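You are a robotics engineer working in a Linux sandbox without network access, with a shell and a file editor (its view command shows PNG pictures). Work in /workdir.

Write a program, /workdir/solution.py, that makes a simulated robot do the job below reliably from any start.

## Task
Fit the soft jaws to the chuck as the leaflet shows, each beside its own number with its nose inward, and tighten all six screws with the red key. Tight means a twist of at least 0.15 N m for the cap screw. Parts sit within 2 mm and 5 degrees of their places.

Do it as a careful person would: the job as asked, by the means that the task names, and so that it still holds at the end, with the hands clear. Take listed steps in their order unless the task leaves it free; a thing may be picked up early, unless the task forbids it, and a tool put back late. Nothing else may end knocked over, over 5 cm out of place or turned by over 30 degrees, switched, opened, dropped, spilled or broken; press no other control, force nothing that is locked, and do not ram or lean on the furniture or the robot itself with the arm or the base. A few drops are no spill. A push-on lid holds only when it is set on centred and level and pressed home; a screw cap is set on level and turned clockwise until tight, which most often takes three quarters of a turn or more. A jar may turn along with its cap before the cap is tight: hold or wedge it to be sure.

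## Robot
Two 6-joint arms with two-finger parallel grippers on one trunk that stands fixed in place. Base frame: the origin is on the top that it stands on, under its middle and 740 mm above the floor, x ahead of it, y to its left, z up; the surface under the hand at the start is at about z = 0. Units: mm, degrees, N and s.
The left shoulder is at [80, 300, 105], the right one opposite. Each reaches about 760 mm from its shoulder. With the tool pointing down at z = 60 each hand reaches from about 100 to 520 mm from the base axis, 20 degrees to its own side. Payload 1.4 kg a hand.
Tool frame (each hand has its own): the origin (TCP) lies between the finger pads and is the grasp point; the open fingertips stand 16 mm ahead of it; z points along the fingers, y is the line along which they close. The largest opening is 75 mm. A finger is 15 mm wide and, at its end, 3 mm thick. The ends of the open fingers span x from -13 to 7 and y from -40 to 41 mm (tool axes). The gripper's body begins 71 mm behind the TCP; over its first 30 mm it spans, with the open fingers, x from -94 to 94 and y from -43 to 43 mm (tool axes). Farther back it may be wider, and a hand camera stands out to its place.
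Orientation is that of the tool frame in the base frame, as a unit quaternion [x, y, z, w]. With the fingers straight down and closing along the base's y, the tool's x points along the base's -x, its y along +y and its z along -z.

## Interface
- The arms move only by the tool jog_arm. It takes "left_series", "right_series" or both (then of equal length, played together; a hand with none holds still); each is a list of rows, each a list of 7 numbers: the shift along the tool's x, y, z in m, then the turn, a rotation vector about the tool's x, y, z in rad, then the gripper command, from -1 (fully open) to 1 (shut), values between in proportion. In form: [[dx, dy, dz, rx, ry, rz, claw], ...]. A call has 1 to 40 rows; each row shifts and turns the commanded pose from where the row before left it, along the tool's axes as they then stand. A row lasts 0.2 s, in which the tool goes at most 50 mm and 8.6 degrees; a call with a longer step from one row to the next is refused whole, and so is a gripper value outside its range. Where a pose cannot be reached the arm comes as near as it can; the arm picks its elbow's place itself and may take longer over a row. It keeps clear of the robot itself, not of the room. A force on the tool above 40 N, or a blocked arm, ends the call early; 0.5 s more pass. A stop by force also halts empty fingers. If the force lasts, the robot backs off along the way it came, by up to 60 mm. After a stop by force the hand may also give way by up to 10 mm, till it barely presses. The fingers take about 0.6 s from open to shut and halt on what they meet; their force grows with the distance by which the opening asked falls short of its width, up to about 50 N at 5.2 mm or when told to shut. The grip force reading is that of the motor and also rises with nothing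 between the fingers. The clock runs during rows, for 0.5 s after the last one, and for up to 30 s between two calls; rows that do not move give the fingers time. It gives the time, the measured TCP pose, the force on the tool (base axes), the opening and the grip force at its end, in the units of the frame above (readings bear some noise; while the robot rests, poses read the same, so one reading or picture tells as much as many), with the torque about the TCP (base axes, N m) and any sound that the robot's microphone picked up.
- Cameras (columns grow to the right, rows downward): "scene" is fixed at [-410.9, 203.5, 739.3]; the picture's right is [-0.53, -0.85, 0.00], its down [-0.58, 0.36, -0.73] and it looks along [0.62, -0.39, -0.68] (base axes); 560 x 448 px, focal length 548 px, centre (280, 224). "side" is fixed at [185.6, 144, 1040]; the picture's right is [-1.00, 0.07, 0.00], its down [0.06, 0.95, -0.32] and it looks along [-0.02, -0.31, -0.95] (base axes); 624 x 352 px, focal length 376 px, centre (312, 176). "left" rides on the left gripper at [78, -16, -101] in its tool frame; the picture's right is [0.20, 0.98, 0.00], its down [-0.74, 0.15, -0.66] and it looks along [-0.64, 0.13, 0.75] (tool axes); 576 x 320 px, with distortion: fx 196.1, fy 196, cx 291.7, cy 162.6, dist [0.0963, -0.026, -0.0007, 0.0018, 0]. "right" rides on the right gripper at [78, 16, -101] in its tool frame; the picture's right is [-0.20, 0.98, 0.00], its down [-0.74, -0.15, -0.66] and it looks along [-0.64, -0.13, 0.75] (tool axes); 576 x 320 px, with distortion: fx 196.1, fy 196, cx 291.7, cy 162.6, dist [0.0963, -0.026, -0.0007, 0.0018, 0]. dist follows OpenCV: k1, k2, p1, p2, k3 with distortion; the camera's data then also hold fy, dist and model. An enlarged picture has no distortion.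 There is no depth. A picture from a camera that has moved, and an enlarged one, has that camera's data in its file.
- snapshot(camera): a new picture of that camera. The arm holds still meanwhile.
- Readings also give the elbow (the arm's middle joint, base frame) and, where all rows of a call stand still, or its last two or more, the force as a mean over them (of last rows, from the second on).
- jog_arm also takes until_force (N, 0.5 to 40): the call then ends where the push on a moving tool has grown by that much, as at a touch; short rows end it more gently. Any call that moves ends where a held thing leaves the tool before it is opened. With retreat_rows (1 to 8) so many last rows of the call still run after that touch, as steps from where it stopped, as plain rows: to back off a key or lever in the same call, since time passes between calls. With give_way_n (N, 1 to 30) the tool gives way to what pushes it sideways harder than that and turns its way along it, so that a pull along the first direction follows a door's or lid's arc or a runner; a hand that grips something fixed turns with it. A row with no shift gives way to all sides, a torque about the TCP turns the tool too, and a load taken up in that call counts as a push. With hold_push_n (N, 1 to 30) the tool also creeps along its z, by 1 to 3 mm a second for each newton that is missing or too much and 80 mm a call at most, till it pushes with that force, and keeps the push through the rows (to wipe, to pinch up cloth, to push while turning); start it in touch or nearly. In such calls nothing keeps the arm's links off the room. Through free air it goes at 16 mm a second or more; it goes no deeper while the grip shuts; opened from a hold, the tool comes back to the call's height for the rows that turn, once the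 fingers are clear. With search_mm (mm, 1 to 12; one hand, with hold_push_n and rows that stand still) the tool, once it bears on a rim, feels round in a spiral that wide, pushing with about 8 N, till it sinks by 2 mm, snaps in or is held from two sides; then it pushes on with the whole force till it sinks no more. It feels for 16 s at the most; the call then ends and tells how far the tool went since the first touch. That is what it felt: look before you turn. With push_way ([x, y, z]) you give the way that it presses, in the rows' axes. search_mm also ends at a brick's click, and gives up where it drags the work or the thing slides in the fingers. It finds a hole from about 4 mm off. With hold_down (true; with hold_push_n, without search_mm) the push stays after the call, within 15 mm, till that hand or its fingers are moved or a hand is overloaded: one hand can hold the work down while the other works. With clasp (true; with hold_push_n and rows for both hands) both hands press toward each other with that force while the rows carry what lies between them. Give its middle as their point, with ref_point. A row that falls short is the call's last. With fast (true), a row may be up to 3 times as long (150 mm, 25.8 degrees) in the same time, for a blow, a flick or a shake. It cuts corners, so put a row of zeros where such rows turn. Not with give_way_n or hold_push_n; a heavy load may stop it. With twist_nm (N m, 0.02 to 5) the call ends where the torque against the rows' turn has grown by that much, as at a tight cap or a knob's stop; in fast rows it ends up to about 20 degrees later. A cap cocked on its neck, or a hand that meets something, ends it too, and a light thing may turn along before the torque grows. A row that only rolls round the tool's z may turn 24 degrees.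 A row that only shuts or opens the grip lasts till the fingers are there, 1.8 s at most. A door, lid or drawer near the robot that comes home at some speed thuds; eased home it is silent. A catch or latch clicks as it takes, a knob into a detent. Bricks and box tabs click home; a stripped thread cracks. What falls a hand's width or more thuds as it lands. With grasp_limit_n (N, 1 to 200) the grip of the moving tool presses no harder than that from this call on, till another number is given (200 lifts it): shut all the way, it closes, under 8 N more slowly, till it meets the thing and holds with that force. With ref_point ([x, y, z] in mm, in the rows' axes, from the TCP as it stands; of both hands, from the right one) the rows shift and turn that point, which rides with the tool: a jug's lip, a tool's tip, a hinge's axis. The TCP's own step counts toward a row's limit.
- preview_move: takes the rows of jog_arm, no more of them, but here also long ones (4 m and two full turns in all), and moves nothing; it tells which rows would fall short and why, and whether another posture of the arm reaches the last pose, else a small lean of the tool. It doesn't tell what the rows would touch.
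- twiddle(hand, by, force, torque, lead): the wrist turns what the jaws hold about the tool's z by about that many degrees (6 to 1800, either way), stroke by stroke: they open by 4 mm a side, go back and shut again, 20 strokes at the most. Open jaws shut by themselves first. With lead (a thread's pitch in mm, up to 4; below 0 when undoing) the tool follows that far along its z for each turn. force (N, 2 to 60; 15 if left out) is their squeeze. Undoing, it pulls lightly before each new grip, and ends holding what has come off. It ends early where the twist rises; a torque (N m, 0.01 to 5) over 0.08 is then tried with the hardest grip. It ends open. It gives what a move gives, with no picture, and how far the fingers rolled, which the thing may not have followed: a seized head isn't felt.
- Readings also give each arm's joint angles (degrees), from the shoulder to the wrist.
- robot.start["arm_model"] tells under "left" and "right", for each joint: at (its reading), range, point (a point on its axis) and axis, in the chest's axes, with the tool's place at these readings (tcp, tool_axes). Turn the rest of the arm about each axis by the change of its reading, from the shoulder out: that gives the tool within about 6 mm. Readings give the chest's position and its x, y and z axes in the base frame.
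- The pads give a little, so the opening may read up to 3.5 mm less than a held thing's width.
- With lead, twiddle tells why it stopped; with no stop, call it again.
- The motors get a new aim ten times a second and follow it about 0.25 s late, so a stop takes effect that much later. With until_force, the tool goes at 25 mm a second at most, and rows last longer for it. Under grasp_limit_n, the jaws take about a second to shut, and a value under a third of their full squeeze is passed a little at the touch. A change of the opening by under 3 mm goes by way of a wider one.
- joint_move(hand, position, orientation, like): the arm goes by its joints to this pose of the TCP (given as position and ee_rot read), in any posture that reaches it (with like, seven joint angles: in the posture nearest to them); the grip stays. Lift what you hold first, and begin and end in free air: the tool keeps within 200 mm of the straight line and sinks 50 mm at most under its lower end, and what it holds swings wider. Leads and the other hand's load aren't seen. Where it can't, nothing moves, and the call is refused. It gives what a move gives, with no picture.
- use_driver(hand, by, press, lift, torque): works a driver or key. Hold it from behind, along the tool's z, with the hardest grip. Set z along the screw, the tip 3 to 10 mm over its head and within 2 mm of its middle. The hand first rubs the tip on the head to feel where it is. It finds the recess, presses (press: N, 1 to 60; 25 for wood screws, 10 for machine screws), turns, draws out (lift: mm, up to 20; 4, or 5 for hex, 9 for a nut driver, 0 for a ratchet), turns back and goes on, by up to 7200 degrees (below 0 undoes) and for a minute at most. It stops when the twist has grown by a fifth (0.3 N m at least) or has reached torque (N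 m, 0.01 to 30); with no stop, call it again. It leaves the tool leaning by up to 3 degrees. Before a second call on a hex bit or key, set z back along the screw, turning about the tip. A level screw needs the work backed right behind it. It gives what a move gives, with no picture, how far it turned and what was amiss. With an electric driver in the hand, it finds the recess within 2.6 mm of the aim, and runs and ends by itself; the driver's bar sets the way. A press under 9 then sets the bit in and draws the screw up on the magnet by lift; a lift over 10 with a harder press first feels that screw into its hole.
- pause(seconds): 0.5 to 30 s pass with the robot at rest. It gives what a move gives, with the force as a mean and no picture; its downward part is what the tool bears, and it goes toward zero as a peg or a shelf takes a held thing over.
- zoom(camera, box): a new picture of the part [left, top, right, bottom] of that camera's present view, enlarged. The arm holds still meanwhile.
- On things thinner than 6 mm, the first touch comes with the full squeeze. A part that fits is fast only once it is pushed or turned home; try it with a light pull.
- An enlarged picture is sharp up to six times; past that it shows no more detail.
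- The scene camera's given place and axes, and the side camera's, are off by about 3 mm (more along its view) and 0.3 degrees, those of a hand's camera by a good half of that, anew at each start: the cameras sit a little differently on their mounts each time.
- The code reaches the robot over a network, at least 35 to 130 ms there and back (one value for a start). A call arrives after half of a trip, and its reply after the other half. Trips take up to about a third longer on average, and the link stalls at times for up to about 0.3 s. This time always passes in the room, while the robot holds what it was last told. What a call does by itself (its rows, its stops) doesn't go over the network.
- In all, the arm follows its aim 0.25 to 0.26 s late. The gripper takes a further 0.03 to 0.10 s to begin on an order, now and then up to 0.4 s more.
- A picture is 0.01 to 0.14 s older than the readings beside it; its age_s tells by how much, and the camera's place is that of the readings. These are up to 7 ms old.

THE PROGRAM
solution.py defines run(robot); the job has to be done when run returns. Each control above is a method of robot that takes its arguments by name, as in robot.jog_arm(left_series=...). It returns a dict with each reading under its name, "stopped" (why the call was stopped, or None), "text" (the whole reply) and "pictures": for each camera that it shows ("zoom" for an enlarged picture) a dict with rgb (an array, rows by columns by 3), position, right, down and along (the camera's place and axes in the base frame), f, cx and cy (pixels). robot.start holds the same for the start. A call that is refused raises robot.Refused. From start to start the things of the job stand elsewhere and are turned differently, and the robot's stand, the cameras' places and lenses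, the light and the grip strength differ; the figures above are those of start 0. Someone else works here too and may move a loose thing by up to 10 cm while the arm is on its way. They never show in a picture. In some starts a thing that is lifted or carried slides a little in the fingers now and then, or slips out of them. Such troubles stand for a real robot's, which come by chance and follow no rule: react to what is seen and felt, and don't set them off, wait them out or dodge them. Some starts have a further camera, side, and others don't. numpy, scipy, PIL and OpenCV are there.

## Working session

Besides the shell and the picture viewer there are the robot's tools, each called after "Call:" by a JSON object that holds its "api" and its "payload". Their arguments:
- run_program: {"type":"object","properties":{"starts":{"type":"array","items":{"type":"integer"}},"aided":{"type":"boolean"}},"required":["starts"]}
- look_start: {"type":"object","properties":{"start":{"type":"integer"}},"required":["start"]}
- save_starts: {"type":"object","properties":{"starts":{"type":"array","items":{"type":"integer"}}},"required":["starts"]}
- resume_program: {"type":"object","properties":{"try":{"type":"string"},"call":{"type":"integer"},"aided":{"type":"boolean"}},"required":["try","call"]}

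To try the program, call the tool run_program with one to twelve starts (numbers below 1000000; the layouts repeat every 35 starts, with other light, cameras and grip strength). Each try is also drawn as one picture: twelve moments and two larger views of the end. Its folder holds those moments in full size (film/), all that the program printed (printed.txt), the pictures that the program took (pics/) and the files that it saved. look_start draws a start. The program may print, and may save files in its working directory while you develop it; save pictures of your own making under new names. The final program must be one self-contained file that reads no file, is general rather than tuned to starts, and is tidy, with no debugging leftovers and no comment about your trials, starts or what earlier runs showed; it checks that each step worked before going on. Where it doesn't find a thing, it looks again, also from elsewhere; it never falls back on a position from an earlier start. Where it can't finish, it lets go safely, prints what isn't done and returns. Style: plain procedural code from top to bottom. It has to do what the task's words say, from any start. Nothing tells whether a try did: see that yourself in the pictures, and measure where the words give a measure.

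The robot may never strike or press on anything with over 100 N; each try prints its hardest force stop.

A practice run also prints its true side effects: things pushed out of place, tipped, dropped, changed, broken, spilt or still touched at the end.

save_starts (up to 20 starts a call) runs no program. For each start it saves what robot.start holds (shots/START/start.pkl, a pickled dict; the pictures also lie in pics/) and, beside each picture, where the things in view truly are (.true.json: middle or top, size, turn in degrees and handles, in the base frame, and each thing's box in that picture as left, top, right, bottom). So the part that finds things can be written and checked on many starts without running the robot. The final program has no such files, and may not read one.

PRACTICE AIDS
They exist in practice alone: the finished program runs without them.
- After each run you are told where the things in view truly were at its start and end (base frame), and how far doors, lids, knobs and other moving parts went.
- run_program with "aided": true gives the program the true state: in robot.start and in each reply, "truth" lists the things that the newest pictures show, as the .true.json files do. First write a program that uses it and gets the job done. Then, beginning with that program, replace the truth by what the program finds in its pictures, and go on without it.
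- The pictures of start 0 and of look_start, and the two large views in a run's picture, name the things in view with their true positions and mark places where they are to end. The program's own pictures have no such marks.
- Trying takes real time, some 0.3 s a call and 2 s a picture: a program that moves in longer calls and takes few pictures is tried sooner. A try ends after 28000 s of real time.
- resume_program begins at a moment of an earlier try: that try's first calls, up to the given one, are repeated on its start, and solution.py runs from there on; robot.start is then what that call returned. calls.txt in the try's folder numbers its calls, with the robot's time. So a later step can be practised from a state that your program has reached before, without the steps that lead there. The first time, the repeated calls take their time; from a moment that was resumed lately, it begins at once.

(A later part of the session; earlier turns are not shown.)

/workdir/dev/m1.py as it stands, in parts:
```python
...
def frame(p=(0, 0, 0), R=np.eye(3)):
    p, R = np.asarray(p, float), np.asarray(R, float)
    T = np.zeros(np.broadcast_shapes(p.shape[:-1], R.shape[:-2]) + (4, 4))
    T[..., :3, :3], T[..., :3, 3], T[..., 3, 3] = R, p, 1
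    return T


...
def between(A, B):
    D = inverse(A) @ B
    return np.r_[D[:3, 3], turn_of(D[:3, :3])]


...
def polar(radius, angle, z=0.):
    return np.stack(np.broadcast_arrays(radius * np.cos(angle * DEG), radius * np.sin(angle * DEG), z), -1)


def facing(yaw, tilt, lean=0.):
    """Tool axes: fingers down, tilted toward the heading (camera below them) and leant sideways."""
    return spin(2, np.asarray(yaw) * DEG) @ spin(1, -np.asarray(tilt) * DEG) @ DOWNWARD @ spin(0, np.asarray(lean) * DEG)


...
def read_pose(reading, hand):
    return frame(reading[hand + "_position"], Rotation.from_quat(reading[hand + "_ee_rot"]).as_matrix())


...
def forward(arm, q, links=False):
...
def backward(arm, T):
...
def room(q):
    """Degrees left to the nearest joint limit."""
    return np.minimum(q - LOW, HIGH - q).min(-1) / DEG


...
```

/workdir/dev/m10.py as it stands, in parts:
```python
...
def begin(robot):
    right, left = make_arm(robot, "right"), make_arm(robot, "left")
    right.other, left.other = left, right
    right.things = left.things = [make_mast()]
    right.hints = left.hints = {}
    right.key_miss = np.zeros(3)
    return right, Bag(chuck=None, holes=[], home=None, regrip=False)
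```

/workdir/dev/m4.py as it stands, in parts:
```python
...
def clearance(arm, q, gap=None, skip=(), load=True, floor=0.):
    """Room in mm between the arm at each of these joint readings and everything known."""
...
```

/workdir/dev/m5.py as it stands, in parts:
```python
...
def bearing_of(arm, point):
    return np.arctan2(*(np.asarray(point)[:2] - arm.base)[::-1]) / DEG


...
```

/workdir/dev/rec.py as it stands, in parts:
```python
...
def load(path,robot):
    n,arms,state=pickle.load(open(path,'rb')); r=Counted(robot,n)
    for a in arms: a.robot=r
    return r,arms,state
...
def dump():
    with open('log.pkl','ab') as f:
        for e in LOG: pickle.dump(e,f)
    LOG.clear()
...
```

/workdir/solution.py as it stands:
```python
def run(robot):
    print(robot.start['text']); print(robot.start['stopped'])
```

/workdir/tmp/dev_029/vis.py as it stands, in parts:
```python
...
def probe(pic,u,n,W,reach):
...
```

```bash
cd /workdir; cat dev/m7.py dev/m8.py
```

```text
from m6 import *

# ---------------------------------------------------------------- the key

SOCKET, PROUD, PITCH = 4.3, 6.5, 1.25


def check_key(arm):
    return check_grip(arm, 8, (5, 5, 5, 3, 3, 1), (3, 0, 0, 0, 1.5, 1))


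def take_key(arm, key):
    """Hold the key deep between the fingers, along its handle, and draw it out. Returns where it stood."""
    yaw, tilt = grid((0, -8, 8, -16, 16), (50, 55, 60, 65, 70))
    R = facing(0 * tilt, tilt)
    holds, turns = frame([-12, 0, 99] - R @ [0, 0, -6], R), frame(R=spin(2, yaw * DEG))
    merits = merit(*rate_stack(arm, key.pose @ turns @ holds, (0, 25, 55), 44, [key]), (8, 10)) - np.abs(tilt - 55) / 60 - np.abs(yaw) / 40
    best = np.argmax(merits)
    if merits[best] < -5:
        raise Trouble("the key is out of reach")
    set_gap(arm, 44)
    travel(arm, shifted(key.pose @ turns[best] @ holds[best] @ frame((0, 0, -50)), 25 * UP))
    picture, found = sight(arm, key, 16)
    dbg("key hover", yaw[best], tilt[best], found.share, found.count, between(key.pose, found.pose) / D6, found.doubt)
    if found.share < .55:
        lose(arm, key, "isn't where it was seen")
    key.pose = flat(*apply(found.pose, (0, 0, 90)) - 90 * UP, yaw_of(found.pose))
    home = key.pose @ turns[best]
    T = home @ holds[best]
    glide(arm, shifted(T, 8 * UP) @ frame((0, 0, -30)))
    heed(arm, .6)
    glide(arm, T, 5)
    close_on(arm, key, home, (14, 21))
    grasp = true_pose(arm)
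    glide(arm, shifted(T, 55 * UP), 5)
    key.outline = make_key(home).outline
    if not check_key(arm):
        raise Trouble("the key didn't come along")
    key.fresh_grip = arm.grip
    return flat(*(grasp @ arm.grip)[:3, 3], yaw_of(home))


def put_key(arm, home):
    key, yaw, foot = arm.held, yaw_of(home), home[:3, 3]
    travel(arm, shifted(home, 50 * UP) @ inverse(arm.grip))
    check_key(arm)
    settle(arm, shifted(home, 41 * UP) @ inverse(arm.grip), arm.grip[:3, 3])
    if not feel_in(arm, foot + 35 * UP, yaw, 4.5):
        steer(arm, straight(arm, foot[2] + 50, yaw))
        raise Trouble("the key doesn't find its holder")
    steer(arm, straight(arm, foot[2] + .5, yaw))
    dbg("key down", tip_of(arm) - foot)
    if tip_of(arm)[2] > foot[2] + 12:
        raise Trouble("the key sticks in its holder")
    key.outline = make_key(home, 36).outline
    let_go(arm, 44)
    glide(arm, shifted(aimed_pose(arm) @ frame((0, 0, -50)), 25 * UP))


def plan_strokes(arm, head):
    """The yaws between which the arm can turn the key on this screw; they lie a multiple of 60 degrees apart."""
    turns, skip = np.arange(-80, 81, 2.5), of_kind(arm, "jaw", "screw")
    poses = frame(head, spin(2, (bearing_of(arm, head) + turns) * DEG))
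    plain, leaning = (merit(*rate_stack(arm, poses @ frame(R=spin(1, lean * DEG)) @ inverse(arm.grip), heights, arm.gap, skip)) for lean, heights in ((0, (-10, 8)), (8, (4,))))
    for n in (48, 24):
        merits = [min(plain[i - n:i + 2].min(), leaning[i]) - abs(turns[i] - 1.25 * n) / 200 for i in range(n, len(turns) - 1)]
        if max(merits) > -5:
            start = bearing_of(arm, head) + turns[n + np.argmax(merits)]
            return start, start - 2.5 * n
    raise Trouble("there is no room to turn the key")


def twist_on(arm):
    """The torque that the key's tip meets."""
    force, moment = (np.array(arm.reading[arm.hand + name], float) for name in ("_ft_force", "_moment"))
    return (moment + np.cross((true_pose(arm)[:3, 3] - tip_of(arm)) / 1000, force))[2]


def rock(place, yaw):
    return [station(place + polar(r, 90 * i), yaw + a, 12) for i, (a, r) in enumerate(zip((4, 4, -5, -5, 0), (1, 1, 1, 1, 0)))]


def is_caught(arm, yaw):
    """A tip that sits in the socket can't be swept to either side."""
    tip, ends = tip_of(arm), []
    for side in (90, -90):
        steer(arm, [station(tip + polar(4.5, yaw + side), yaw)] * 2)
        ends.append(tip_of(arm))
    dbg("      hold", (ends[0] - ends[1]).round(1), np.linalg.norm(ends[0] - ends[1]).round(1))
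    return np.linalg.norm(ends[0] - ends[1]) < 4.3


def drag_in(arm, head, yaw, turns):
    """Drag the leaning tip over the head till its edge catches, then rock it upright and round till it drops."""
    way = polar(1, yaw)
    steer(arm, straight(arm, head[2] + 5, held_yaw(arm, yaw)) + swing(head + 5 * UP, held_yaw(arm, yaw), yaw, 8)
          + [station(head - 2 * way + z * UP, yaw, 0, lean) for z, lean in ((5, 4), (4, 8), (3, 8))])
    heed(arm, .5)
    cone = [station(head + polar(2, yaw + a), yaw, 9, lean * np.cos(a * DEG), -lean * np.sin(a * DEG)) for a, lean in zip(range(0, 480, 60), np.linspace(7, 0, 8))]
    steer(arm, [station(head + x * way, yaw, push, 8) for x, push in ((-2, 3), (-2, 9), (0, 9), (2, 9), (4, 9), (4, 9))] + cone + rock(head, yaw))
    for turned in turns:
        if tip_of(arm)[2] > head[2] - 2.7:
            if not steer(arm, [station(head + polar(1, 90 * i), yaw - turned - 5.5 * i, 12) for i in range(7)], twist_nm=.25):
                steer(arm, rock(head, yaw - turned - 33))


def find_socket(arm, head, yaw, known):
    """Set the key into the screw whose head is about there; known tells that the key has just been in it."""
    spots = [(0, 0), (0, 0), (1, 2), (1, -2), (2, 0)] if known else [(0, 0), (0, 2.5), (0, -2.5), (3.5, 0), (-3.5, 0), (3, 3.5), (3, -3.5)]
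    for k, (ahead, aside) in enumerate(spots):
        drag_in(arm, head + polar(ahead, yaw) + polar(aside, yaw + 90), yaw, () if known and k == 0 else (0, 33))
        miss = tip_of(arm) - head
        off, deep = np.hypot(*miss[:2]), abs(miss[2] + SOCKET) < (1.8 if known else 2.2)
        dbg("   entry", ahead, aside, spin(2, -yaw * DEG) @ miss, round(held_yaw(arm, yaw) - yaw))
        if deep and (known and off < 3 or off < (5 if known else 8) and is_caught(arm, held_yaw(arm, yaw))):
            return
        head += .25 * UP
    steer(arm, straight(arm, head[2] + 15, held_yaw(arm, yaw)))
    raise Trouble("the key doesn't find a screw's socket")


def wring(arm, yaw, end):
    """Turn on by a little at a time, till the twist is well past what is asked."""
    tip = tip_of(arm)
    for more in (3, 6, 9, 12):
        if yaw - more > end - 4:
            steer(arm, [station(tip, yaw - more, 8)] * 2)
            dbg("   wring", more, round(twist_on(arm), 2))
            if more > 3 and twist_on(arm) > .34:
                steer(arm, [station(tip, held_yaw(arm, yaw) + 4)] * 2)
                return True
    return False


def tighten(arm, hole):
    """Turn one screw down in strokes till it is tight."""
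    top = hole.jaw.pose @ frame((0, 0, 30))
    nose, place = apply(top, (27, 0, 0)) + arm.key_miss, apply(top, (hole.x, 0, 0)) + arm.key_miss
    start, end = plan_strokes(arm, place + PROUD * UP)
    travel(arm, flat(*nose + 22 * UP, start) @ inverse(arm.grip))
    check_key(arm)
    steer(arm, [station(nose + z * UP, start, push) for z, push in ((15, 0), (10, 0), (6, 0), (3, 1), (1, 4), (0, 9), (0, 9))])
    level = tip_of(arm)[2]
    dbg("strokes", start - bearing_of(arm, place), end - bearing_of(arm, place), "touch", tip_of(arm) - nose)
    steer(arm, straight(arm, level + 13, start) + [station([*(nose + (place - nose) * s)[:2], level + 13], start) for s in (.25, .5, .75, 1)])
    if abs(level - nose[2]) > 8:
        raise Trouble("the key doesn't meet the jaw")
    head, yaw = np.r_[place[:2], level + PROUD - min(hole.turned * PITCH / 360, 5)], start
    for stroke in range(int(2400 / (start - end))):
        find_socket(arm, head, yaw, stroke > 0)
        first, before = held_yaw(arm, yaw), tip_of(arm)
        head += (before + SOCKET * UP - head) * ([.6, .6, .5] if stroke else [1, 1, .7])
        stop = steer(arm, swing(before, first, end, 7.5, 12), twist_nm=.25)
        last, after = held_yaw(arm, yaw), tip_of(arm)
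        hole.turned += yaw - last if first - last > 20 else 0
        dbg("   stroke", round(hole.turned), after - place, round(after[2] - level, 1), round(last - end), round(twist_on(arm), 2), stop)
        if stop and wring(arm, last, end):
            hole.tight, arm.key_miss = True, arm.key_miss + .5 * (head - place) * [1, 1, 0]
            steer(arm, straight(arm, level + 20, held_yaw(arm, yaw)))
            return
        if not stop and first - last > 50:
            R0, R1 = spin(2, first * DEG)[:2, :2], spin(2, last * DEG)[:2, :2]
            creep = np.clip(np.linalg.solve(R0 - R1, (after - before)[:2]) * (first - last) / 240, -1.5, 1.5)
            arm.grip = arm.grip @ frame((0, 0, 170)) @ frame(R=turn([creep[1] / 170, -creep[0] / 170, 0])) @ frame((0, 0, -170))
            head += np.r_[R0 @ creep, -.2]
        yaw = last + 60 * ((start - last + 3) // 60)
    steer(arm, straight(arm, level + 20, held_yaw(arm, yaw)))
    raise Trouble("a screw doesn't get tight")
from m7 import *

# ---------------------------------------------------------------- the jaws


def jaw_grips():
    """Poses of a jaw in the tool's frame: held by its sides, nose out or in, the hand tilted or not."""
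    yaw, tilt = grid((0, 180), (0, 8, -8, 16, -16, 24, 32, 40))
    return inverse(frame((4, 0, 24), facing(yaw, tilt))), np.abs(tilt) / 100


def rate_jaw_grips(arm, jaw, poses, grips):
    """The merit of each grip at each of these poses of the jaw."""
    tools = (poses[:, None] @ inverse(grips)).reshape(-1, 4, 4)
    return merit(*rate_stack(arm, tools, (0, 45), 46, [jaw])).reshape(len(poses), -1)


def find_jaws(right, chuck):
    """Look for the missing jaws where one was last seen, then round the chuck, with either hand."""
    if len(of_kind(right, "jaw")) == 3 or "jaw" in right.hints and survey(right, right.hints.pop("jaw"), 200, spot_jaws, 3):
        return
    if not survey(right, chuck.pose[:3, 3], 480, spot_jaws, 9):
        park(right)
        try:
            survey(right.other, np.r_[right.other.base, 0] / 3 + [50, 0, 0], 330, spot_jaws, 7)
        finally:
            park(right.other)


def take_jaw(arm, jaw, grip):
    travel(arm, shifted(jaw.pose @ inverse(grip), 50 * UP))
    set_gap(arm, 46)
    picture = view(arm, box_about(middle_of(jaw), 50, -15, 15), 4)
    found = locate(picture, jaw, [jaw.pose @ flat(0, 0, 0, yaw) for yaw in (-10, 0, 10)], 25, (20, 20, 8, 3, 3, 8))
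    dbg("jaw hover", round(found.share, 2), found.count, between(jaw.pose, found.pose) / D6)
    if found.share < .62 or found.count < 45:
        lose(arm, jaw, "isn't where it was seen")
    jaw.pose = flat(*apply(found.pose, 24 * UP) - 24 * UP, yaw_of(found.pose))
    T = jaw.pose @ inverse(grip)
    if merit(*rate_stack(arm, T[None], (0, 20), 40, [jaw]))[0] < 0:
        raise Trouble("the jaw can't be gripped that way")
    glide(arm, shifted(T, 28 * UP))
    heed(arm, .6)
    glide(arm, shifted(T, 8 * UP), 6)
    glide(arm, T, 3)
    close_on(arm, jaw, jaw.pose, (22, 29))
    glide(arm, shifted(T, 45 * UP))
    check_jaw(arm)


def check_jaw(arm):
    return check_grip(arm, 5, (3, 3, 3, 3, 5, 3)) or check_grip(arm, 14, (10, 3, 10, 3, 20, 3))


def set_down(arm, pose):
    """Stand the held jaw on the table."""
    jaw, foot, yaw = arm.held, pose[:3, 3], yaw_of(pose)
    travel(arm, shifted(pose, 35 * UP) @ inverse(arm.grip))
    check_jaw(arm)
    steer(arm, [station(foot + z * UP, yaw, push) for z, push in ((30, 0), (24, 0), (18, 0), (13, 0), (9, 0), (6, 0), (3, 0), (1, 1), (0, 3), (-1, 5), (-2, 6))])
    dbg("set down", tip_of(arm) - foot)
    steer(arm, [station(tip_of(arm), yaw)])
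    let_go(arm, 46)
    glide(arm, shifted(aimed_pose(arm), 45 * UP))


def shift_jaw(arm, right, jaw, seat):
    """Move a jaw to a place from which the right hand can take it to its seat, or at least take it."""
    grips, awkward = jaw_grips()
    here, there = rate_jaw_grips(arm, jaw, jaw.pose[None], grips)[0] - awkward, rate_jaw_grips(right, jaw, seat[None], grips)[0]
    if here.max() < 0:
        raise Trouble("a jaw is out of reach")
    x, y = grid(range(120, 341, 44), range(-160, 161, 40))
    spots, others = np.c_[x, y, 0 * x], [t for t in arm.things if t is not jaw]
    spots = spots[distance(spots + 15 * UP, others) > 62]
    best = (0., None, None)
    for spot in spots[np.argsort(np.linalg.norm(spots - (jaw.pose[:3, 3] + (200, -20, 0)) / 2, axis=1))][:14]:
        poses = frame(spot, spin(2, np.arange(0, 360, 20) * DEG))
        put = np.minimum(rate_jaw_grips(arm, jaw, poses, grips[here > 0]), here[here > 0])
        again = rate_jaw_grips(right, jaw, poses, grips)
        merits = np.minimum(put.max(1), again.max(1)) + np.maximum(np.minimum(again, there).max(1), 0)
        k = np.argmax(merits)
        if merits[k] > best[0]:
            best = merits[k], poses[k], grips[here > 0][np.argmax(put[k])]
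        if best[0] > 3:
            break
    dbg("shift", arm.hand, best[0], None if best[1] is None else (best[1][:3, 3], yaw_of(best[1])))
    if best[1] is None:
        raise Trouble("there is no place to turn a jaw round")
    take_jaw(arm, jaw, best[2])
    set_down(arm, best[1])


def seat_jaw(arm, chuck):
    """Lower the held jaw on to its tongue, and see that it sits."""
    jaw = arm.held
    travel(arm, shifted(seat_of(chuck, jaw.number), 25 * UP) @ inverse(arm.grip))
    check_jaw(arm)
    jaw.pose = held_pose(arm)
    picture, found = sight(arm, chuck, 5, of_kind(arm, "jaw"))
    dbg("chuck", round(found.share, 2), found.count, between(chuck.pose, found.pose) / D6)
    seat = seat_of(found if found.share > .6 and found.count > 50 else chuck, jaw.number)
    place, yaw = seat[:3, 3], yaw_of(seat)
    steer(arm, [station(place + z * UP, yaw) for z in (20, 14, 9)])
    settle(arm, flat(*place + 8 * UP, yaw) @ inverse(arm.grip), arm.grip[:3, 3])
    steer(arm, [station(place + z * UP, yaw, push) for z, push in ((6, 0), (4, 0), (2, 0), (0, 1), (0, 4), (0, 7), (0, 7))])
    dbg("   down", between(seat, held_pose(arm)) / D6)
    for k in range(4):
        phase = 30 * np.arange(12 * k + 1, 12 * k + 13)
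        steer(arm, [station(place + polar((1.5 + k) * np.sin(a * DEG), yaw + a / 2.6), yaw + (1 + k) * np.sin(1.5 * a * DEG), 8) for a in phase])
        dbg("   rubbed", between(seat, held_pose(arm)) / D6)
        if tip_of(arm)[2] < place[2] + 1.2:
            break
    steer(arm, [station(tip_of(arm), yaw, 1)])
    let_go(arm, 42)
    glide(arm, shifted(aimed_pose(arm), 35 * UP))
    on_jaw, on_chuck = sight(arm, jaw, 5)[1], sight(arm, chuck, 5, of_kind(arm, "jaw"))[1]
    miss = between(seat_of(on_chuck, jaw.number), on_jaw.pose) / [1, 1, 1, DEG, DEG, DEG]
    dbg("seated", round(on_jaw.share, 2), round(on_chuck.share, 2), miss)
    if on_jaw.share < .55:
        lose(arm, jaw, "isn't seen on its seat")
    if (np.abs(miss) > (2, 1.5, 2, 3, 3, 3)).any():
        jaw.pose = on_jaw.pose
        raise Trouble("a jaw doesn't sit")
    jaw.pose, jaw.placed = seat_of(chuck, jaw.number), True


def fit_a_jaw(right, chuck):
    """Bring one jaw a step nearer to its seat."""
    if not right.held:
        find_jaws(right, chuck)
        grips, awkward = jaw_grips()
        loose = [jaw for jaw in of_kind(right, "jaw") if not jaw.placed]
        if not loose:
            raise Trouble("a jaw isn't found")
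        merits = np.array([rate_jaw_grips(right, jaw, np.array([jaw.pose, seat_of(chuck, jaw.number)]), grips) - awkward for jaw in loose])
        both, pick = merits.min(1), merits[:, 0].max(1)
        dbg("jaw merits", [j.number for j in loose], both.max(1), pick)
        jaw = loose[np.argmax(np.maximum(both.max(1), pick - 5))]
        if pick.max() < 0:
            return fetch_jaw(right.other, jaw, seat_of(chuck, jaw.number))
        if both.max() < 0:
            return shift_jaw(right, right, jaw, seat_of(chuck, jaw.number))
        take_jaw(right, jaw, grips[np.argmax(both[np.argmax(both.max(1))])])
    seat_jaw(right, chuck)


def fetch_jaw(left, jaw, seat):
    """The left hand brings over a jaw that the right one can't take."""
    park(left.other)
    if len(left.samples) < 3:
        survey(left, jaw.pose[:3, 3], 90, lambda *_: True, 1)
        picture, found = sight(left, jaw, 45)
        dbg("left sight", found.share, found.count, between(jaw.pose, found.pose) / D6)
        if found.share > .55:
            note_sighting(left, picture, found)
            calibrate(left, jaw, 0)
        calibrate_on(left, jaw, 0, (20, 0, 95), 6)
    try:
        shift_jaw(left, left.other, jaw, seat)
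    finally:
        if left.held:
            set_down(left, flat(*tip_of(left)[:2], 0, yaw_of(held_pose(left))))
        park(left)
```

```bash
cd /workdir; cat dev/m9.py dev/m10.py dev/drive.py dev/dbg.py tmp/ed.py tmp/lg.py
```

```text
from m8 import *

# ---------------------------------------------------------------- the screws

COUNTERBORE = 9.


def mouth_of(hole):
    return apply(hole.jaw.pose, (hole.x, 0, 30))


def head_hold(angle):
    """The tool's pose in a screw's frame when the fingertips hold its head, at this angle to its axis."""
    R = facing(0, angle)
    return frame([0, 0, 31.5] - R @ [0, 0, 11], R)


def plan_put(arm, hole, hold):
    """The best yaw at which to bring a screw so held into this hole: (merit, yaw)."""
    turns = np.arange(-150, 151, 10)
    yaws = bearing_of(arm, mouth_of(hole)) + turns
    poses = frame(mouth_of(hole), spin(2, yaws * DEG)) @ hold
    merits = merit(*rate_stack(arm, poses, (18, -20), 20, [hole.jaw]), (12, 8)) - np.abs(turns) / 400
    return merits.max(), yaws[np.argmax(merits)]


def plan_pick(arm, screw, hole):
    """The best way to take this screw, for that hole if one is given: (merit, its pose turned to the hand, hold, opening)."""
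    poses, best = screw.pose @ frame(R=spin(2, np.arange(0, 360, 7.5) * DEG)), (-5., None, None, None)
    for angle in (20, 10, 30, 0, 40, 50, 60, 70, -15, -30, -40, -50, -60) + (() if hole else (80, 90, 100, 110, -70, -80, -90, -100)):
        hold, awkward = head_hold(angle), abs(angle - 20) / 100 if hole else 0
        put = -9 if 2 - awkward < best[0] else plan_put(arm, hole, hold)[0] if hole else 2
        for gap in (30, 21) if put - awkward > best[0] else ():
            tools = poses @ hold
            aside = np.abs(joints_for(arm, tools)[:, 5]) / DEG / 500 + 2 * np.abs(tools[:, 2, 1]) + (30 - gap) / 60
            merits = np.minimum(merit(*rate_stack(arm, tools, (0, 40), gap, [screw], -4), (10, 8)) - aside, put) - awkward
            if merits.max() > best[0]:
                best = merits.max(), poses[np.argmax(merits)], hold, gap
    return best


def inspect_screw(arm, screw, hover):
    """Look at a screw from aside and from the hover pose, and make out anew how it rests."""
    point, pictures = middle_of(screw), []
    sides = frame(point, spin(2, np.array([50, -50, 35, -35, 20, -20]) * DEG)) @ frame(15 * UP - point) @ hover
    spare, free = rate(arm, sides)
    for T in list(sides[(spare > 1) & (free > 10)][:1]) + [hover]:
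        travel(arm, T)
        pictures.append(view(arm, box_about(point, 30, -5, 5), 2))
    seen = make_out_screw(arm, pictures, point, 16)
    if not seen or distance(middle_of(seen), [s for s in of_kind(arm, "screw") if s is not screw]) < 2:
        lose(arm, screw, "isn't where it was seen")
    vars(screw).update(vars(seen))


def take_screw(arm, screw, hole):
    for _ in range(3):
        merit_of_it, pose, hold, gap = plan_pick(arm, screw, hole)
        if pose is None:
            raise Trouble("a screw is out of reach")
        dbg("pick", round(merit_of_it, 2), pose[:3, 3], joints_for(arm, pose @ hold) / DEG, "angle", round(np.arcsin(hold[0, 2]) / DEG), gap)
        set_gap(arm, 44)
        inspect_screw(arm, screw, shifted(pose @ hold, 45 * UP))
        bend = np.cross(pose[:3, 2], screw.pose[:3, 2])
        if np.linalg.norm(bend) < 14 * DEG and pose[:3, 2] @ screw.pose[:3, 2] > 0:
            pose = frame(screw.pose[:3, 3], turn(bend) @ pose[:3, :3])
            if merit(*rate_stack(arm, (pose @ hold)[None], (0, 20), gap - 4, [screw], -7))[0] > 0:
                break
    else:
        raise Trouble("a screw can't be gripped")
    T = pose @ hold
    set_gap(arm, gap)
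    glide(arm, shifted(T, 16 * UP))
    settle(arm, shifted(T, 16 * UP), (0, 0, 11), 1.)
    glide(arm, T, 3)
    dbg("at grasp", between(T, true_pose(arm)) / D6)
    close_on(arm, screw, pose, (9.3, 14.5))
    arm.grip = inverse(frame(hold[:3, 3] + (inverse(pose) @ true_pose(arm) - hold)[:3, 3] * [1, 0, 1], hold[:3, :3]))
    glide(arm, shifted(T, 45 * UP))
    vars(screw).update(vars(make_screw(pose)))
    check_screw(arm)
    return pose


def check_screw(arm):
    return check_grip(arm, 4, (1.5, .5, 1, 1, 3, 1)) or check_grip(arm, 10, (4, .5, 4, 1, 15, 1))


def put_screw(arm, hole):
    """Feel the held screw into its hole, let it drop home and see that it is there."""
    screw, jaw = arm.held, hole.jaw
    worth, yaw = plan_put(arm, hole, inverse(arm.grip))
    if worth < -5:
        raise Trouble("a screw can't be brought to its hole")
    travel(arm, flat(*mouth_of(hole) + 18 * UP, yaw) @ inverse(arm.grip))
    check_screw(arm)
    screw.pose = held_pose(arm)
    found = sight(arm, jaw, 4, of_kind(arm, "screw"))[1]
    dbg("jaw", round(worth, 2), round(found.share, 2), found.count, between(jaw.pose, found.pose) / D6)
    mouth = apply(found.pose, (hole.x, 0, 30)) if found.share > .6 and found.count > 40 else mouth_of(hole)
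    steer(arm, [station(mouth + z * UP, yaw) for z in (13, 8, 4)])
    settle(arm, flat(*mouth + 4 * UP, yaw) @ inverse(arm.grip), arm.grip[:3, 3])
    steer(arm, [station(mouth - z * UP, yaw) for z in (-1, 2, 4)])
    if not feel_in(arm, mouth - COUNTERBORE * UP, yaw, 2.5):
        steer(arm, straight(arm, mouth[2] + 18, yaw))
        raise Trouble("a screw doesn't find its hole")
    steer(arm, [station([*tip_of(arm)[:2], mouth[2] - z], yaw) for z in (20, 21)])
    dbg("   release", tip_of(arm) - mouth)
    let_go(arm, 21)
    glide(arm, shifted(aimed_pose(arm), 20 * UP))
    vars(screw).update(vars(make_screw(frame(mouth_of(hole) + (PROUD - SCREW) * UP), SCREW - PROUD)))
    screw.placed, hole.screw = True, screw
    set_gap(arm, 44)
    found = sight(arm, screw, 4)[1]
    dbg("   in hole", round(found.share, 2), found.count, between(screw.pose, found.pose) / D6)


def turn_screw(arm, screw, hole):
    """Lay a screw down again in the open, turned so that it can be taken for its hole."""
    lying = take_screw(arm, screw, None)
    spots = np.r_[arm.base, 0] + polar(*grid(range(300, 481, 45), range(-40, 21, 10)), 5.4)
    spots = spots[np.argsort(np.linalg.norm(spots - lying[:3, 3], axis=1) / 8 - distance(spots, [t for t in arm.things if t is not screw]))]
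    heading = np.arctan2(lying[1, 2], lying[0, 2]) / DEG
    level = frame(R=spin(1, 84 * DEG - np.arccos(lying[2, 2])) @ spin(2, -heading * DEG) @ lying[:3, :3]) @ frame(-17.5 * UP)
    for spot in spots[:6]:
        for yaw in bearing_of(arm, spot) + np.array([180, 205, 155, 230, 130]):
            pose = flat(*spot, yaw) @ level
            T = pose @ inverse(arm.grip)
            if merit(*rate_stack(arm, T[None], (0, 40), 24, [], -5))[0] > 0 and plan_pick(arm, make_screw(pose), hole)[0] > 0:
                travel(arm, shifted(T, 40 * UP))
                glide(arm, shifted(T, 10 * UP))
                glide(arm, T, 2.5)
                let_go(arm, 24)
                return glide(arm, shifted(T, 40 * UP))


def find_screws(arm, chuck):
    """Look for the missing screws where one was last seen, then all about."""
    if "screw" not in arm.hints or not survey(arm, arm.hints.pop("screw"), 200, spot_screws, 4):
        survey(arm, np.mean([t.pose[:3, 3] for t in of_kind(arm, "chuck", "block")], 0), 430, spot_screws, 12)


def set_a_screw(arm, chuck, hole):
    if not arm.held:
        if len(of_kind(arm, "screw")) < 6:
            find_screws(arm, chuck)
        loose = [screw for screw in of_kind(arm, "screw") if not screw.placed]
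        if not loose:
            raise Trouble("a screw isn't found")
        merits = [plan_pick(arm, screw, hole)[0] + arm.dice.uniform(0, .2) for screw in loose]
        if max(merits) < -4:
            return turn_screw(arm, loose[np.argmax(merits)], hole)
        take_screw(arm, loose[np.argmax(merits)], hole)
    put_screw(arm, hole)
from m9 import *

# ---------------------------------------------------------------- the job


def has_slipped(arm):
    """Whether the key has worked its way so far out of the fingers that it should be gripped anew."""
    handle = np.array([0, 0, KEY - 10])
    return np.linalg.norm(apply(arm.grip, handle) - apply(arm.held.fresh_grip, handle)) > 4.5


def tighten_a_screw(arm, job, hole):
    if arm.held and (job.regrip or has_slipped(arm)):
        put_key(arm, job.home)
    if not arm.held:
        if not of_kind(arm, "key") and not survey(arm, arm.hints.get("key", job.chuck.pose[:3, 3]), 450, spot_key, 10):
            raise Trouble("the key isn't found")
        job.home = take_key(arm, of_kind(arm, "key")[0])
    job.regrip = True
    tighten(arm, hole)
    job.regrip = False
    check_key(arm)


def look_round(arm, job):
    job.chuck = find_chuck(arm)
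    park(arm.other)
    survey(arm, job.chuck.pose[:3, 3], 520, spot_tools, 12)
    find_screws(arm, job.chuck)
    find_jaws(arm, job.chuck)
    arm.floor = arm.other.floor = 60.


def next_step(arm, job):
    """Do what is due next. Returns False when nothing is left."""
    seated = [jaw for jaw in of_kind(arm, "jaw") if jaw.placed]
    if len(seated) == 3 and not job.holes:
        job.holes = [Bag(jaw=jaw, x=x, screw=None, turned=0., tight=False) for jaw in seated for x in (HOLE, -HOLE)]
    empty, slack = [h for h in job.holes if not h.screw], [h for h in job.holes if not h.tight]
    if not job.chuck:
        look_round(arm, job)
    elif len(seated) < 3:
        fit_a_jaw(arm, job.chuck)
    elif empty:
        set_a_screw(arm, job.chuck, empty[0])
    elif slack:
        tighten_a_screw(arm, job, slack[0])
    elif arm.held:
        put_key(arm, job.home)
    else:
        return False
    return True


def begin(robot):
    right, left = make_arm(robot, "right"), make_arm(robot, "left")
    right.other, left.other = left, right
    right.things = left.things = [make_mast()]
    right.hints = left.hints = {}
    right.key_miss = np.zeros(3)
    return right, Bag(chuck=None, holes=[], home=None, regrip=False)
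import sys,pickle,time,traceback,os
from m10 import *
from rec import *
def drive(robot,resume=None,steps=60,until=None,prep=None,most_bad=8):
    t0=time.time(); c0=time.process_time()
    if resume: robot,(A,L),S=load('/workdir/runs/'+resume+'.pkl',robot); job=S['job']; n0=int(resume.split('/s')[-1])+1
    else: robot=Counted(robot); A,job=begin(robot); n0=0
    if prep: prep(A,job)
    bad=0
    try:
        for n in range(n0,n0+steps):
            try:
                if not next_step(A,job): print('DONE'); break
            except (Trouble,robot.Refused) as e:
                print('TROUBLE',e); bad+=1
            print('== step %d at %.0f s cpu %.0f'%(n,time.time()-t0,time.process_time()-c0),end=' ')
            save('s%d'%n,robot,[A,A.other],job=job); dump()
            if bad>most_bad or until and until(A,job): break
    except Exception: traceback.print_exc(file=sys.stdout)
    finally: dump()
    return A,job
import sys; sys.path.insert(0,'/workdir/tmp')
from m2 import *
from mont import mont
import pickle
np.set_printoptions(precision=2,suppress=True,linewidth=200)
def draw(pic,items=(),s=1,text='',hid=True,gamma=1):
    im=cv2.resize(pic.rgb[...,::-1],None,fx=s,fy=s,interpolation=cv2.INTER_CUBIC)
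    if gamma!=1: im=(255*(im/255.)**gamma).astype('u1')
    if hid:
        cs,_=cv2.findContours(cv2.resize(pic.hidden,None,fx=s,fy=s,interpolation=cv2.INTER_NEAREST),cv2.RETR_LIST,cv2.CHAIN_APPROX_SIMPLE); cv2.drawContours(im,cs,-1,(255,0,255),1)
    for k,(T,M) in enumerate(items):
        for a in lay_outline(pic,T,M)[2]: cv2.circle(im,(int(((a[0]+.5)*s-.5)*16),int(((a[1]+.5)*s-.5)*16)),12,[(0,255,0),(0,255,255),(255,255,0),(0,128,255)][k%4],-1,cv2.LINE_AA,4)
    if text: cv2.putText(im,text,(4,16),0,0.5,(0,255,255),1)
    return im
def bundle(views,maker,par,free,rounds=4,reaches=(5,2.5,2.5),spread=(20,)*6,weak=1.2):
    par=dict(par)
    def get(p,v,pic):
        M=maker(**p,**(v[2] if len(v)>2 else {})); return M(inverse(inverse(pic.pose)@v[1])[:3,3]) if callable(M) else M
    priors=[v[1].copy() for v in views]
    for rd in range(rounds):
        H=np.eye(len(free))*1; b=np.zeros(len(free)); gg=[]
        for v,pr in zip(views,priors):
            f=fit(v[0],pr,maker(**par,**(v[2] if len(v)>2 else {})),spread,start=v[1],reaches=reaches,weak=weak); T=v[1]=f.pose; gg.append(f.share)
            if not f.found: continue
            Js=[];Jp=[];R=[];Wt=[]
            for pic,P,q,n,w,idx in f.found:
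                M=get(par,v,pic); Ms=[get({**par,k:par[k]+.01},v,pic) for k in free]
                r,J=edge_slopes(pic,T,M[idx,:3],q,n)
                Jp.append(J); Js.append(np.array([((m[idx,:3]-M[idx,:3])*J[:,:3]).sum(1)/.01 for m in Ms]).T); R.append(r); Wt.append(w/(1+(r/1.5)**2)**2)
            Js,Jp,R,Wt=np.vstack(Js),np.vstack(Jp),np.concatenate(R),np.concatenate(Wt)
            tr=np.diag(1/np.r_[spread[:3],np.array(spread[3:])*DEG]**2)
            A=np.linalg.inv(Jp.T@(Jp*Wt[:,None])+tr); B=Js.T@(Jp*Wt[:,None])
            H+=Js.T@(Js*Wt[:,None])-B@A@B.T; b+=Js.T@(Wt*R)-B@A@(Jp.T@(Wt*R)-tr@between(pr,T))
        for k,x in zip(free,np.linalg.solve(H,b)): par[k]+=x
    print('share',np.array(gg),{k:round(float(par[k]),2) for k in free})
    print('sd',np.sqrt(np.diag(np.linalg.inv(H))).round(2))
    return par
import re
def sub(f,a,b,n=1):
    f='/workdir/dev/'+f+'.py'; s=open(f).read(); assert a in s,(f,a); open(f,'w').write(s.replace(a,b) if n==0 else s.replace(a,b,n))
def swap(f,name,new):
    f='/workdir/dev/'+f+'.py'; s=open(f).read(); m=re.search(r'^def %s\(.*?(?=^def |^# ---|\Z)'%name,s,re.S|re.M); assert m,name
    open(f,'w').write((s[:m.start()]+(new.strip('\n')+'\n\n\n' if new else '')+s[m.end():]).rstrip('\n')+'\n')
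from fake import *
import sys
def logs(run):
    out=[]
    with open('/workdir/runs/'+run+'/log.pkl','rb') as f:
        while True:
            try: out.append(pickle.load(f))
            except EOFError: return out
def unpack(e):
    p=Bag(**vars(e['pic'])); p.rgb=np.ascontiguousarray(cv2.imdecode(p.rgb,1)[...,::-1]); p.hidden=cv2.imdecode(p.hidden,0); p.blurs={}; return p
def show(sel,cols=3):
    mont([draw(unpack(e),[(e['pose'],e['outline'])] if e['outline'] is not None else [],text='%d %s %.2f'%(e['call'],e['tag'],e.get('share',0)),gamma=.75) for e in sel],'/workdir/tmp/a.jpg',cols,min(576,1750//cols))
if __name__=='__main__':
    # usage: lg.py RUN "cond on c (call), t (tag), s (share)" cols
    sel=[e for e in logs(sys.argv[1]) if eval(sys.argv[2],dict(c=e['call'],t=e['tag'],s=e.get('share',0)))]
    print(len(sel)); show(sel[:20],int(sys.argv[3]) if len(sys.argv)>3 else 3)
```

View /workdir/start0/pics/000_scene.png

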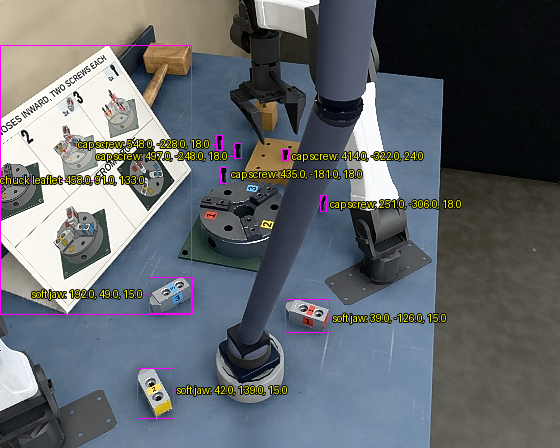

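```bash
cd /workdir; cat dev/rec.py; ls runs | tail -20; ls runs/030_start36 | head -50; cat tmp/fake.py; du -sh runs; df -h . | tail -1
```

```text
"""Development helpers: call counting, checkpoints."""
import pickle, numpy as np, time, cv2
np.set_printoptions(precision=2,suppress=True,linewidth=200)
class Counted:
    def __init__(s,robot,n=0): s.r=robot; s.n=n; s.start=robot.start; s.Refused=robot.Refused
    def __getattr__(s,name):
        f=getattr(s.r,name)
        def g(**k):
            out=f(**k); s.n+=1; s.last=out; NOW[0]=s.n
            open('trace.txt','a').write('#%d %s %s\n%s\n'%(s.n,name,{a:(len(v) if a.endswith('series') else v) for a,v in k.items()},out['text'] if name!='zoom' else ''))
            if out.get('sound') or 'sound' in out['text'] or 'heard' in out['text']: print('  [call %d] SOUND'%s.n,[l for l in out['text'].split('\n') if 'sound' in l or 'heard' in l])
            return out
        return g
NOW=[0]
def save(name,robot,arms,**state):
    for a in arms: a.robot=None; a.reading={k:v for k,v in a.reading.items() if k!='pictures'}
    pickle.dump((robot.n,arms,state),open(name+'.pkl','wb')); print('CHECKPOINT',name,'call',robot.n)
    for a in arms: a.robot=robot
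def load(path,robot):
    n,arms,state=pickle.load(open(path,'rb')); r=Counted(robot,n)
    for a in arms: a.robot=r
    return r,arms,state
import m1,m3,m5,copy
LOG=[]
def pack(pic):
    p=copy.copy(pic); p.blurs={}; p.rgb=cv2.imencode('.jpg',pic.rgb[...,::-1],[1,96,cv2.IMWRITE_JPEG_SAMPLING_FACTOR,cv2.IMWRITE_JPEG_SAMPLING_FACTOR_444])[1]; p.hidden=cv2.imencode('.png',pic.hidden)[1]; return p
def record(tag,pic,thing,pose,**more): LOG.append(dict(tag=tag,pic=pack(pic),outline=thing.outline if thing else None,pose=pose,call=NOW[0],**more))
def dump():
    with open('log.pkl','ab') as f:
        for e in LOG: pickle.dump(e,f)
    LOG.clear()
_locate=m5.locate; _wide=m5.wide_view
def locate(picture,thing,poses,*a,**k):
    f=_locate(picture,thing,poses,*a,**k); record(thing.kind,picture,thing,f.pose.copy(),prior=poses[0].copy(),share=f.share); return f
def wide_view(arm):
    p=_wide(arm); record('wide',p,None,None); return p
import sys
for n,m in list(sys.modules.items()):
    if n[0]=='m' and n[1:].isdigit() and hasattr(m,'locate'): m.locate=locate; m.wide_view=wide_view
017_start5
018_start5
019_start5
020_start5
021_start5
022_start5
023_start5
024_start5
025_start5
026_start5
027_start5
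028_start5
029_start36
029_start46
030_start35
030_start36
030_start46
030_start62
031_start35
032_start35
calls.txt
film
film.png
log.pkl
pics
printed.txt
s0.pkl
s1.pkl
s10.pkl
s11.pkl
s12.pkl
s13.pkl
s14.pkl
s15.pkl
s16.pkl
s2.pkl
s3.pkl
s4.pkl
s5.pkl
s6.pkl
s7.pkl
s8.pkl
s9.pkl
solution.py
import sys,pickle; sys.path.insert(0,'/workdir/dev')
from dbg import *
from m5 import *
def arms(s=0):
    r=Bag(start=pickle.load(open(f'/workdir/shots/{s}/start.pkl','rb')))
    A=make_arm(r,'right'); L=make_arm(r,'left'); A.other,L.other=L,A; A.things=L.things=[make_mast()]
    L.q=joints_for(L,frame(np.r_[L.base,0]+polar(170,60,185),facing(60,10)))
    return A,L
1.3G	runs
/dev/vda        252G  3.0G   79G   4% /
```

```bash
cd /workdir; grep -h -B3 -A3 "out of reach" runs/03[12]_start35/trace.txt | cut -c1-600 | head -40; cat runs/032_start35/printed.txt | cut -c1-1500 | head -60; grep -l preview_move runs/*/solution.py
```

```text
time: 180.9
left_position: [120.0, 464.9, 193.9]
left_ee_rot: [-0.571, 0.818, 0.043, 0.062]
left_ft_force: [0.9, -0.1, -0.3]
left_moment: [-0.03, 0.01, 0.0]
left_finger_gap: 74.9
left_grip_force: 0.1
left_joint angles: [-70.0, -16.7, 0.0, 102.0, 86.2, 90.0, -0.1]
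left_elbow: [41.1, 247.0, 358.1]
right_position: [39.4, -80.4, 96.4]
right_ee_rot: [0.994, 0.105, -0.008, -0.038]
right_ft_force: [-0.3, -0.3, -1.8]
right_moment: [0.0, 0.02, 0.01]
right_finger_gap: 25.9
right_grip_force: 50.4
right_joint angles: [106.8, -15.3, 0.0, 124.4, 66.5, 90.0, -85.3]
right_elbow: [73.9, -347.9, 360.1]
right hand out of reach, approached as far as the arm can: row 5 (row 5: the arm would meet the robot's body; short by 9.0 mm and 5.0 degrees)
right joints allow a turn about the tool's z of: [0.0, -30.0]
chest position: [-0.1, -0.1, 105.2]
chest axes: [[1.0, 0.0, 0.0], [0.0, 1.0, 0.0], [0.0, 0.0, 1.0]]
None
```

```bash
cd /workdir; cat > solution.py <<'EOF'
import sys; sys.path.insert(0,'/workdir/dev')
from drive import *
import pickle,time
def run(robot):
    A,job=begin(robot)
    rng=np.random.default_rng(1); out=[]
    t0=time.time()
    here=read_pose(robot.start,'right')
    while len(out)<700 and time.time()-t0<400:
        p=np.array([rng.uniform(-200,200),rng.uniform(-230,130),rng.uniform(10,260)])
        b=bearing_of(A,p)
        T=frame(p,facing(b+rng.uniform(-110,110),rng.choice([0,0,rng.uniform(-20,50)]),rng.choice([0,rng.uniform(-20,20)])))
        q=backward(A,T)
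        if room(q)<2 or np.linalg.norm(forward(A,q)[:3,3]-p)>1: continue
        c=clearance(A,q,gap=75,floor=-100)[0]
        if c>60 or c<-30: continue
        mid=frame(np.r_[A.base,0]+polar(250,q[0]/DEG*.4,220),facing(q[0]/DEG*.4,5))
        rows=[[*(between(a,b_)*[.001,.001,.001,1,1,1]).tolist(),-1] for a,b_ in ((here,mid),(mid,T))]
        try: r=robot.preview_move(right_series=rows)
        except robot.Refused as e: print('refused',e); continue
        out.append((T,q,c,r['text']))
        if len(out)<12: print(p,q/DEG,round(c,1),r['text'],[k for k in r if k not in('text',)])
    pickle.dump(out,open('probe.pkl','wb')); print(len(out),time.time()-t0)
EOF
```

```text
(no output)
```

Call:
{"api": "run_program", "payload": {"starts": [35]}}

```text
start 35: the program ran to its end; ended at 82 s after 700 calls; force stops 0; side effects: none; picture: runs/033_start35/film.png
truly, at the start (base frame, mm): soft jaw middle [39.0, -126.0, 15.0], turned -144.0 degrees; soft jaw middle [42.0, 139.0, 15.0], turned -179.0 degrees; soft jaw middle [192.0, 49.0, 15.0], turned -83.0 degrees; cap screw middle [251.0, -306.0, 18.0], turned 11.0 degrees; cap screw middle [414.0, -322.0, 24.0], turned 45.0 degrees; cap screw middle [418.0, -374.0, 18.0], turned 105.0 degrees; cap screw middle [435.0, -181.0, 18.0], turned -167.0 degrees; cap screw middle [497.0, -248.0, 18.0], turned 69.0 degrees; cap screw middle [548.0, -228.0, 18.0], turned 71.0 degrees; chuck leaflet middle [458.0, 91.0, 133.0], turned -54.0 degrees; g clamp middle [163.0, 488.0, 13.0], turned -60.0 degrees
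truly, at the end (base frame, mm): soft jaw middle [39.0, -126.0, 15.0], turned -144.0 degrees; soft jaw middle [42.0, 139.0, 15.0], turned -179.0 degrees; soft jaw middle [192.0, 49.0, 15.0], turned -83.0 degrees; cap screw middle [251.0, -306.0, 18.0], turned 11.0 degrees; cap screw middle [414.0, -322.0, 24.0], turned 45.0 degrees; cap screw middle [418.0, -374.0, 18.0], turned 105.0 degrees; cap screw middle [435.0, -181.0, 18.0], turned -167.0 degrees; cap screw middle [497.0, -248.0, 18.0], turned 69.0 degrees; cap screw middle [548.0, -228.0, 18.0], turned 71.0 degrees; chuck leaflet middle [458.0, 91.0, 133.0], turned -54.0 degrees; g clamp middle [163.0, 488.0, 13.0], turned -60.0 degrees
199.82] [ 75.75  -7.89 102.78  44.31 -18.84 -20.52] 52.0 right hand would fall short: row 1, 2 (row 1: joint 4 at its end (1 is at the shoulder); short by 50.0 mm and 7.0 degrees; another posture of the arm reaches the last pose) ['stopped', 'right hand would fall short', 'pictures']
[-169.17  -54.16   63.21] [124.58  10.72 107.65  53.81  -2.47  72.57] -22.0 right hand would fall short: row 1, 2 (row 1: joint 4 at its end (1 is at the shoulder); short by 59.0 mm and 10.0 degrees; no clear posture reaches the last pose from here; it does with the tool turned by [9.0, 12.0, 0.0] degrees about the base axes) ['stopped', 'right hand would fall short', 'pictures']
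[107.51 -40.77  47.26] [ 83.95   0.28 121.31  59.54  -8.04 -98.03] -3.3 right hand would fall short: row 1, 2 (row 1: joint 4 at its end (1 is at the shoulder); short by 51.0 mm and 8.0 degrees; another posture of the arm reaches the last pose) ['stopped', 'right hand would fall short', 'pictures']
[ 175.5  -221.86   39.53] [ 15.6   -6.29 134.99  62.43 -12.21  12.2 ] 25.4 right hand would fall short: row 1 (row 1: joint 4 at its end (1 is at the shoulder); short by 38.0 mm and 2.0 degrees; another posture of the arm reaches the last pose) ['stopped', 'right hand would fall short', 'pictures']
[ -94.26 -126.2    34.43] [132.21  14.83 111.55  68.58 -11.25 -53.87] 26.9 right hand would fall short: row 1, 2 (row 1: joint 4 at its end (1 is at the shoulder); short by 62.0 mm and 12.0 degrees; another posture of the arm reaches the last pose) ['stopped', 'right hand would fall short', 'pictures']
[149.78 -79.25  30.51] [  61.68   -1.44  127.3    58.5   -23.18 -100.98] 48.5 right hand would fall short: row 1, 2 (row 1: joint 4 at its end (1 is at the shoulder); short by 46.0 mm and 6.0 degrees; another posture of the arm reaches the last pose) ['stopped', 'right hand would fall short', 'pictures']
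[ 58.29 110.89  97.35] [ 95.05  39.01  58.57  82.42  -0.   -51.34] 25.7 right hand would fall short: row 1, 2 (row 1: joint 4 at its end (1 is at the shoulder); short by 55.0 mm and 9.0 degrees; another posture of the arm reaches the last pose) ['stopped', 'right hand would fall short', 'pictures']
[ 134.99 -209.89  106.4 ] [ 53.88 -25.05 128.31  76.74  -0.    -9.66] 25.4 right hand would fall short: row 1 (row 1: joint 4 at its end (1 is at the shoulder); short by 44.0 mm and 5.0 degrees; another posture of the arm reaches the last pose) ['stopped', 'right hand would fall short', 'pictures']
700 173.3384621143341
```

```bash
cd /workdir; sed -i 's/polar(250,q\[0\]\/DEG\*.4,220),facing(q\[0\]\/DEG\*.4,5)/polar(200,q[0]\/DEG*.5,150),facing(q[0]\/DEG*.5,12)/; s/if len(out)<12/if len(out)<0/; s/len(out)<700/len(out)<1200/; s/c>60/c>75/' solution.py; python - <<'EOF'
import pickle,re,collections
o=pickle.load(open('/workdir/runs/033_start35/probe.pkl','rb'))
print(collections.Counter(re.sub(r'[-\d.]+','#',t[3])[:150] for t in o).most_common(12))
EOF
```

```text
[('right hand would fall short: row #, # (row #: joint # at its end (# is at the shoulder); short by # mm and # degrees; another posture of the arm reach', 392), ('right hand would fall short: row # (row #: joint # at its end (# is at the shoulder); short by # mm and # degrees; another posture of the arm reaches ', 179), ('right hand would fall short: row #, # (row #: joint # at its end (# is at the shoulder); short by # mm and # degrees; no clear posture reaches the las', 128), ('right hand would fall short: row # (row #: joint # at its end (# is at the shoulder); short by # mm and # degrees; no clear posture reaches the last p', 1)]
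```

Call:
{"api": "run_program", "payload": {"starts": [35]}}

```text
start 35: the program ran to its end; ended at 141 s after 1200 calls; force stops 0; side effects: none; picture: runs/034_start35/film.png
truly, at the start (base frame, mm): soft jaw middle [39.0, -126.0, 15.0], turned -144.0 degrees; soft jaw middle [42.0, 139.0, 15.0], turned -179.0 degrees; soft jaw middle [192.0, 49.0, 15.0], turned -83.0 degrees; cap screw middle [251.0, -306.0, 18.0], turned 11.0 degrees; cap screw middle [414.0, -322.0, 24.0], turned 45.0 degrees; cap screw middle [418.0, -374.0, 18.0], turned 105.0 degrees; cap screw middle [435.0, -181.0, 18.0], turned -167.0 degrees; cap screw middle [497.0, -248.0, 18.0], turned 69.0 degrees; cap screw middle [548.0, -228.0, 18.0], turned 71.0 degrees; chuck leaflet middle [458.0, 91.0, 133.0], turned -54.0 degrees; g clamp middle [163.0, 488.0, 13.0], turned -60.0 degrees
truly, at the end (base frame, mm): soft jaw middle [39.0, -126.0, 15.0], turned -144.0 degrees; soft jaw middle [42.0, 139.0, 15.0], turned -179.0 degrees; soft jaw middle [192.0, 49.0, 15.0], turned -83.0 degrees; cap screw middle [251.0, -306.0, 18.0], turned 11.0 degrees; cap screw middle [414.0, -322.0, 24.0], turned 45.0 degrees; cap screw middle [418.0, -374.0, 18.0], turned 105.0 degrees; cap screw middle [435.0, -181.0, 18.0], turned -167.0 degrees; cap screw middle [497.0, -248.0, 18.0], turned 69.0 degrees; cap screw middle [548.0, -228.0, 18.0], turned 71.0 degrees; chuck leaflet middle [458.0, 91.0, 133.0], turned -54.0 degrees; g clamp middle [163.0, 488.0, 13.0], turned -60.0 degrees
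1200 266.17975091934204
```

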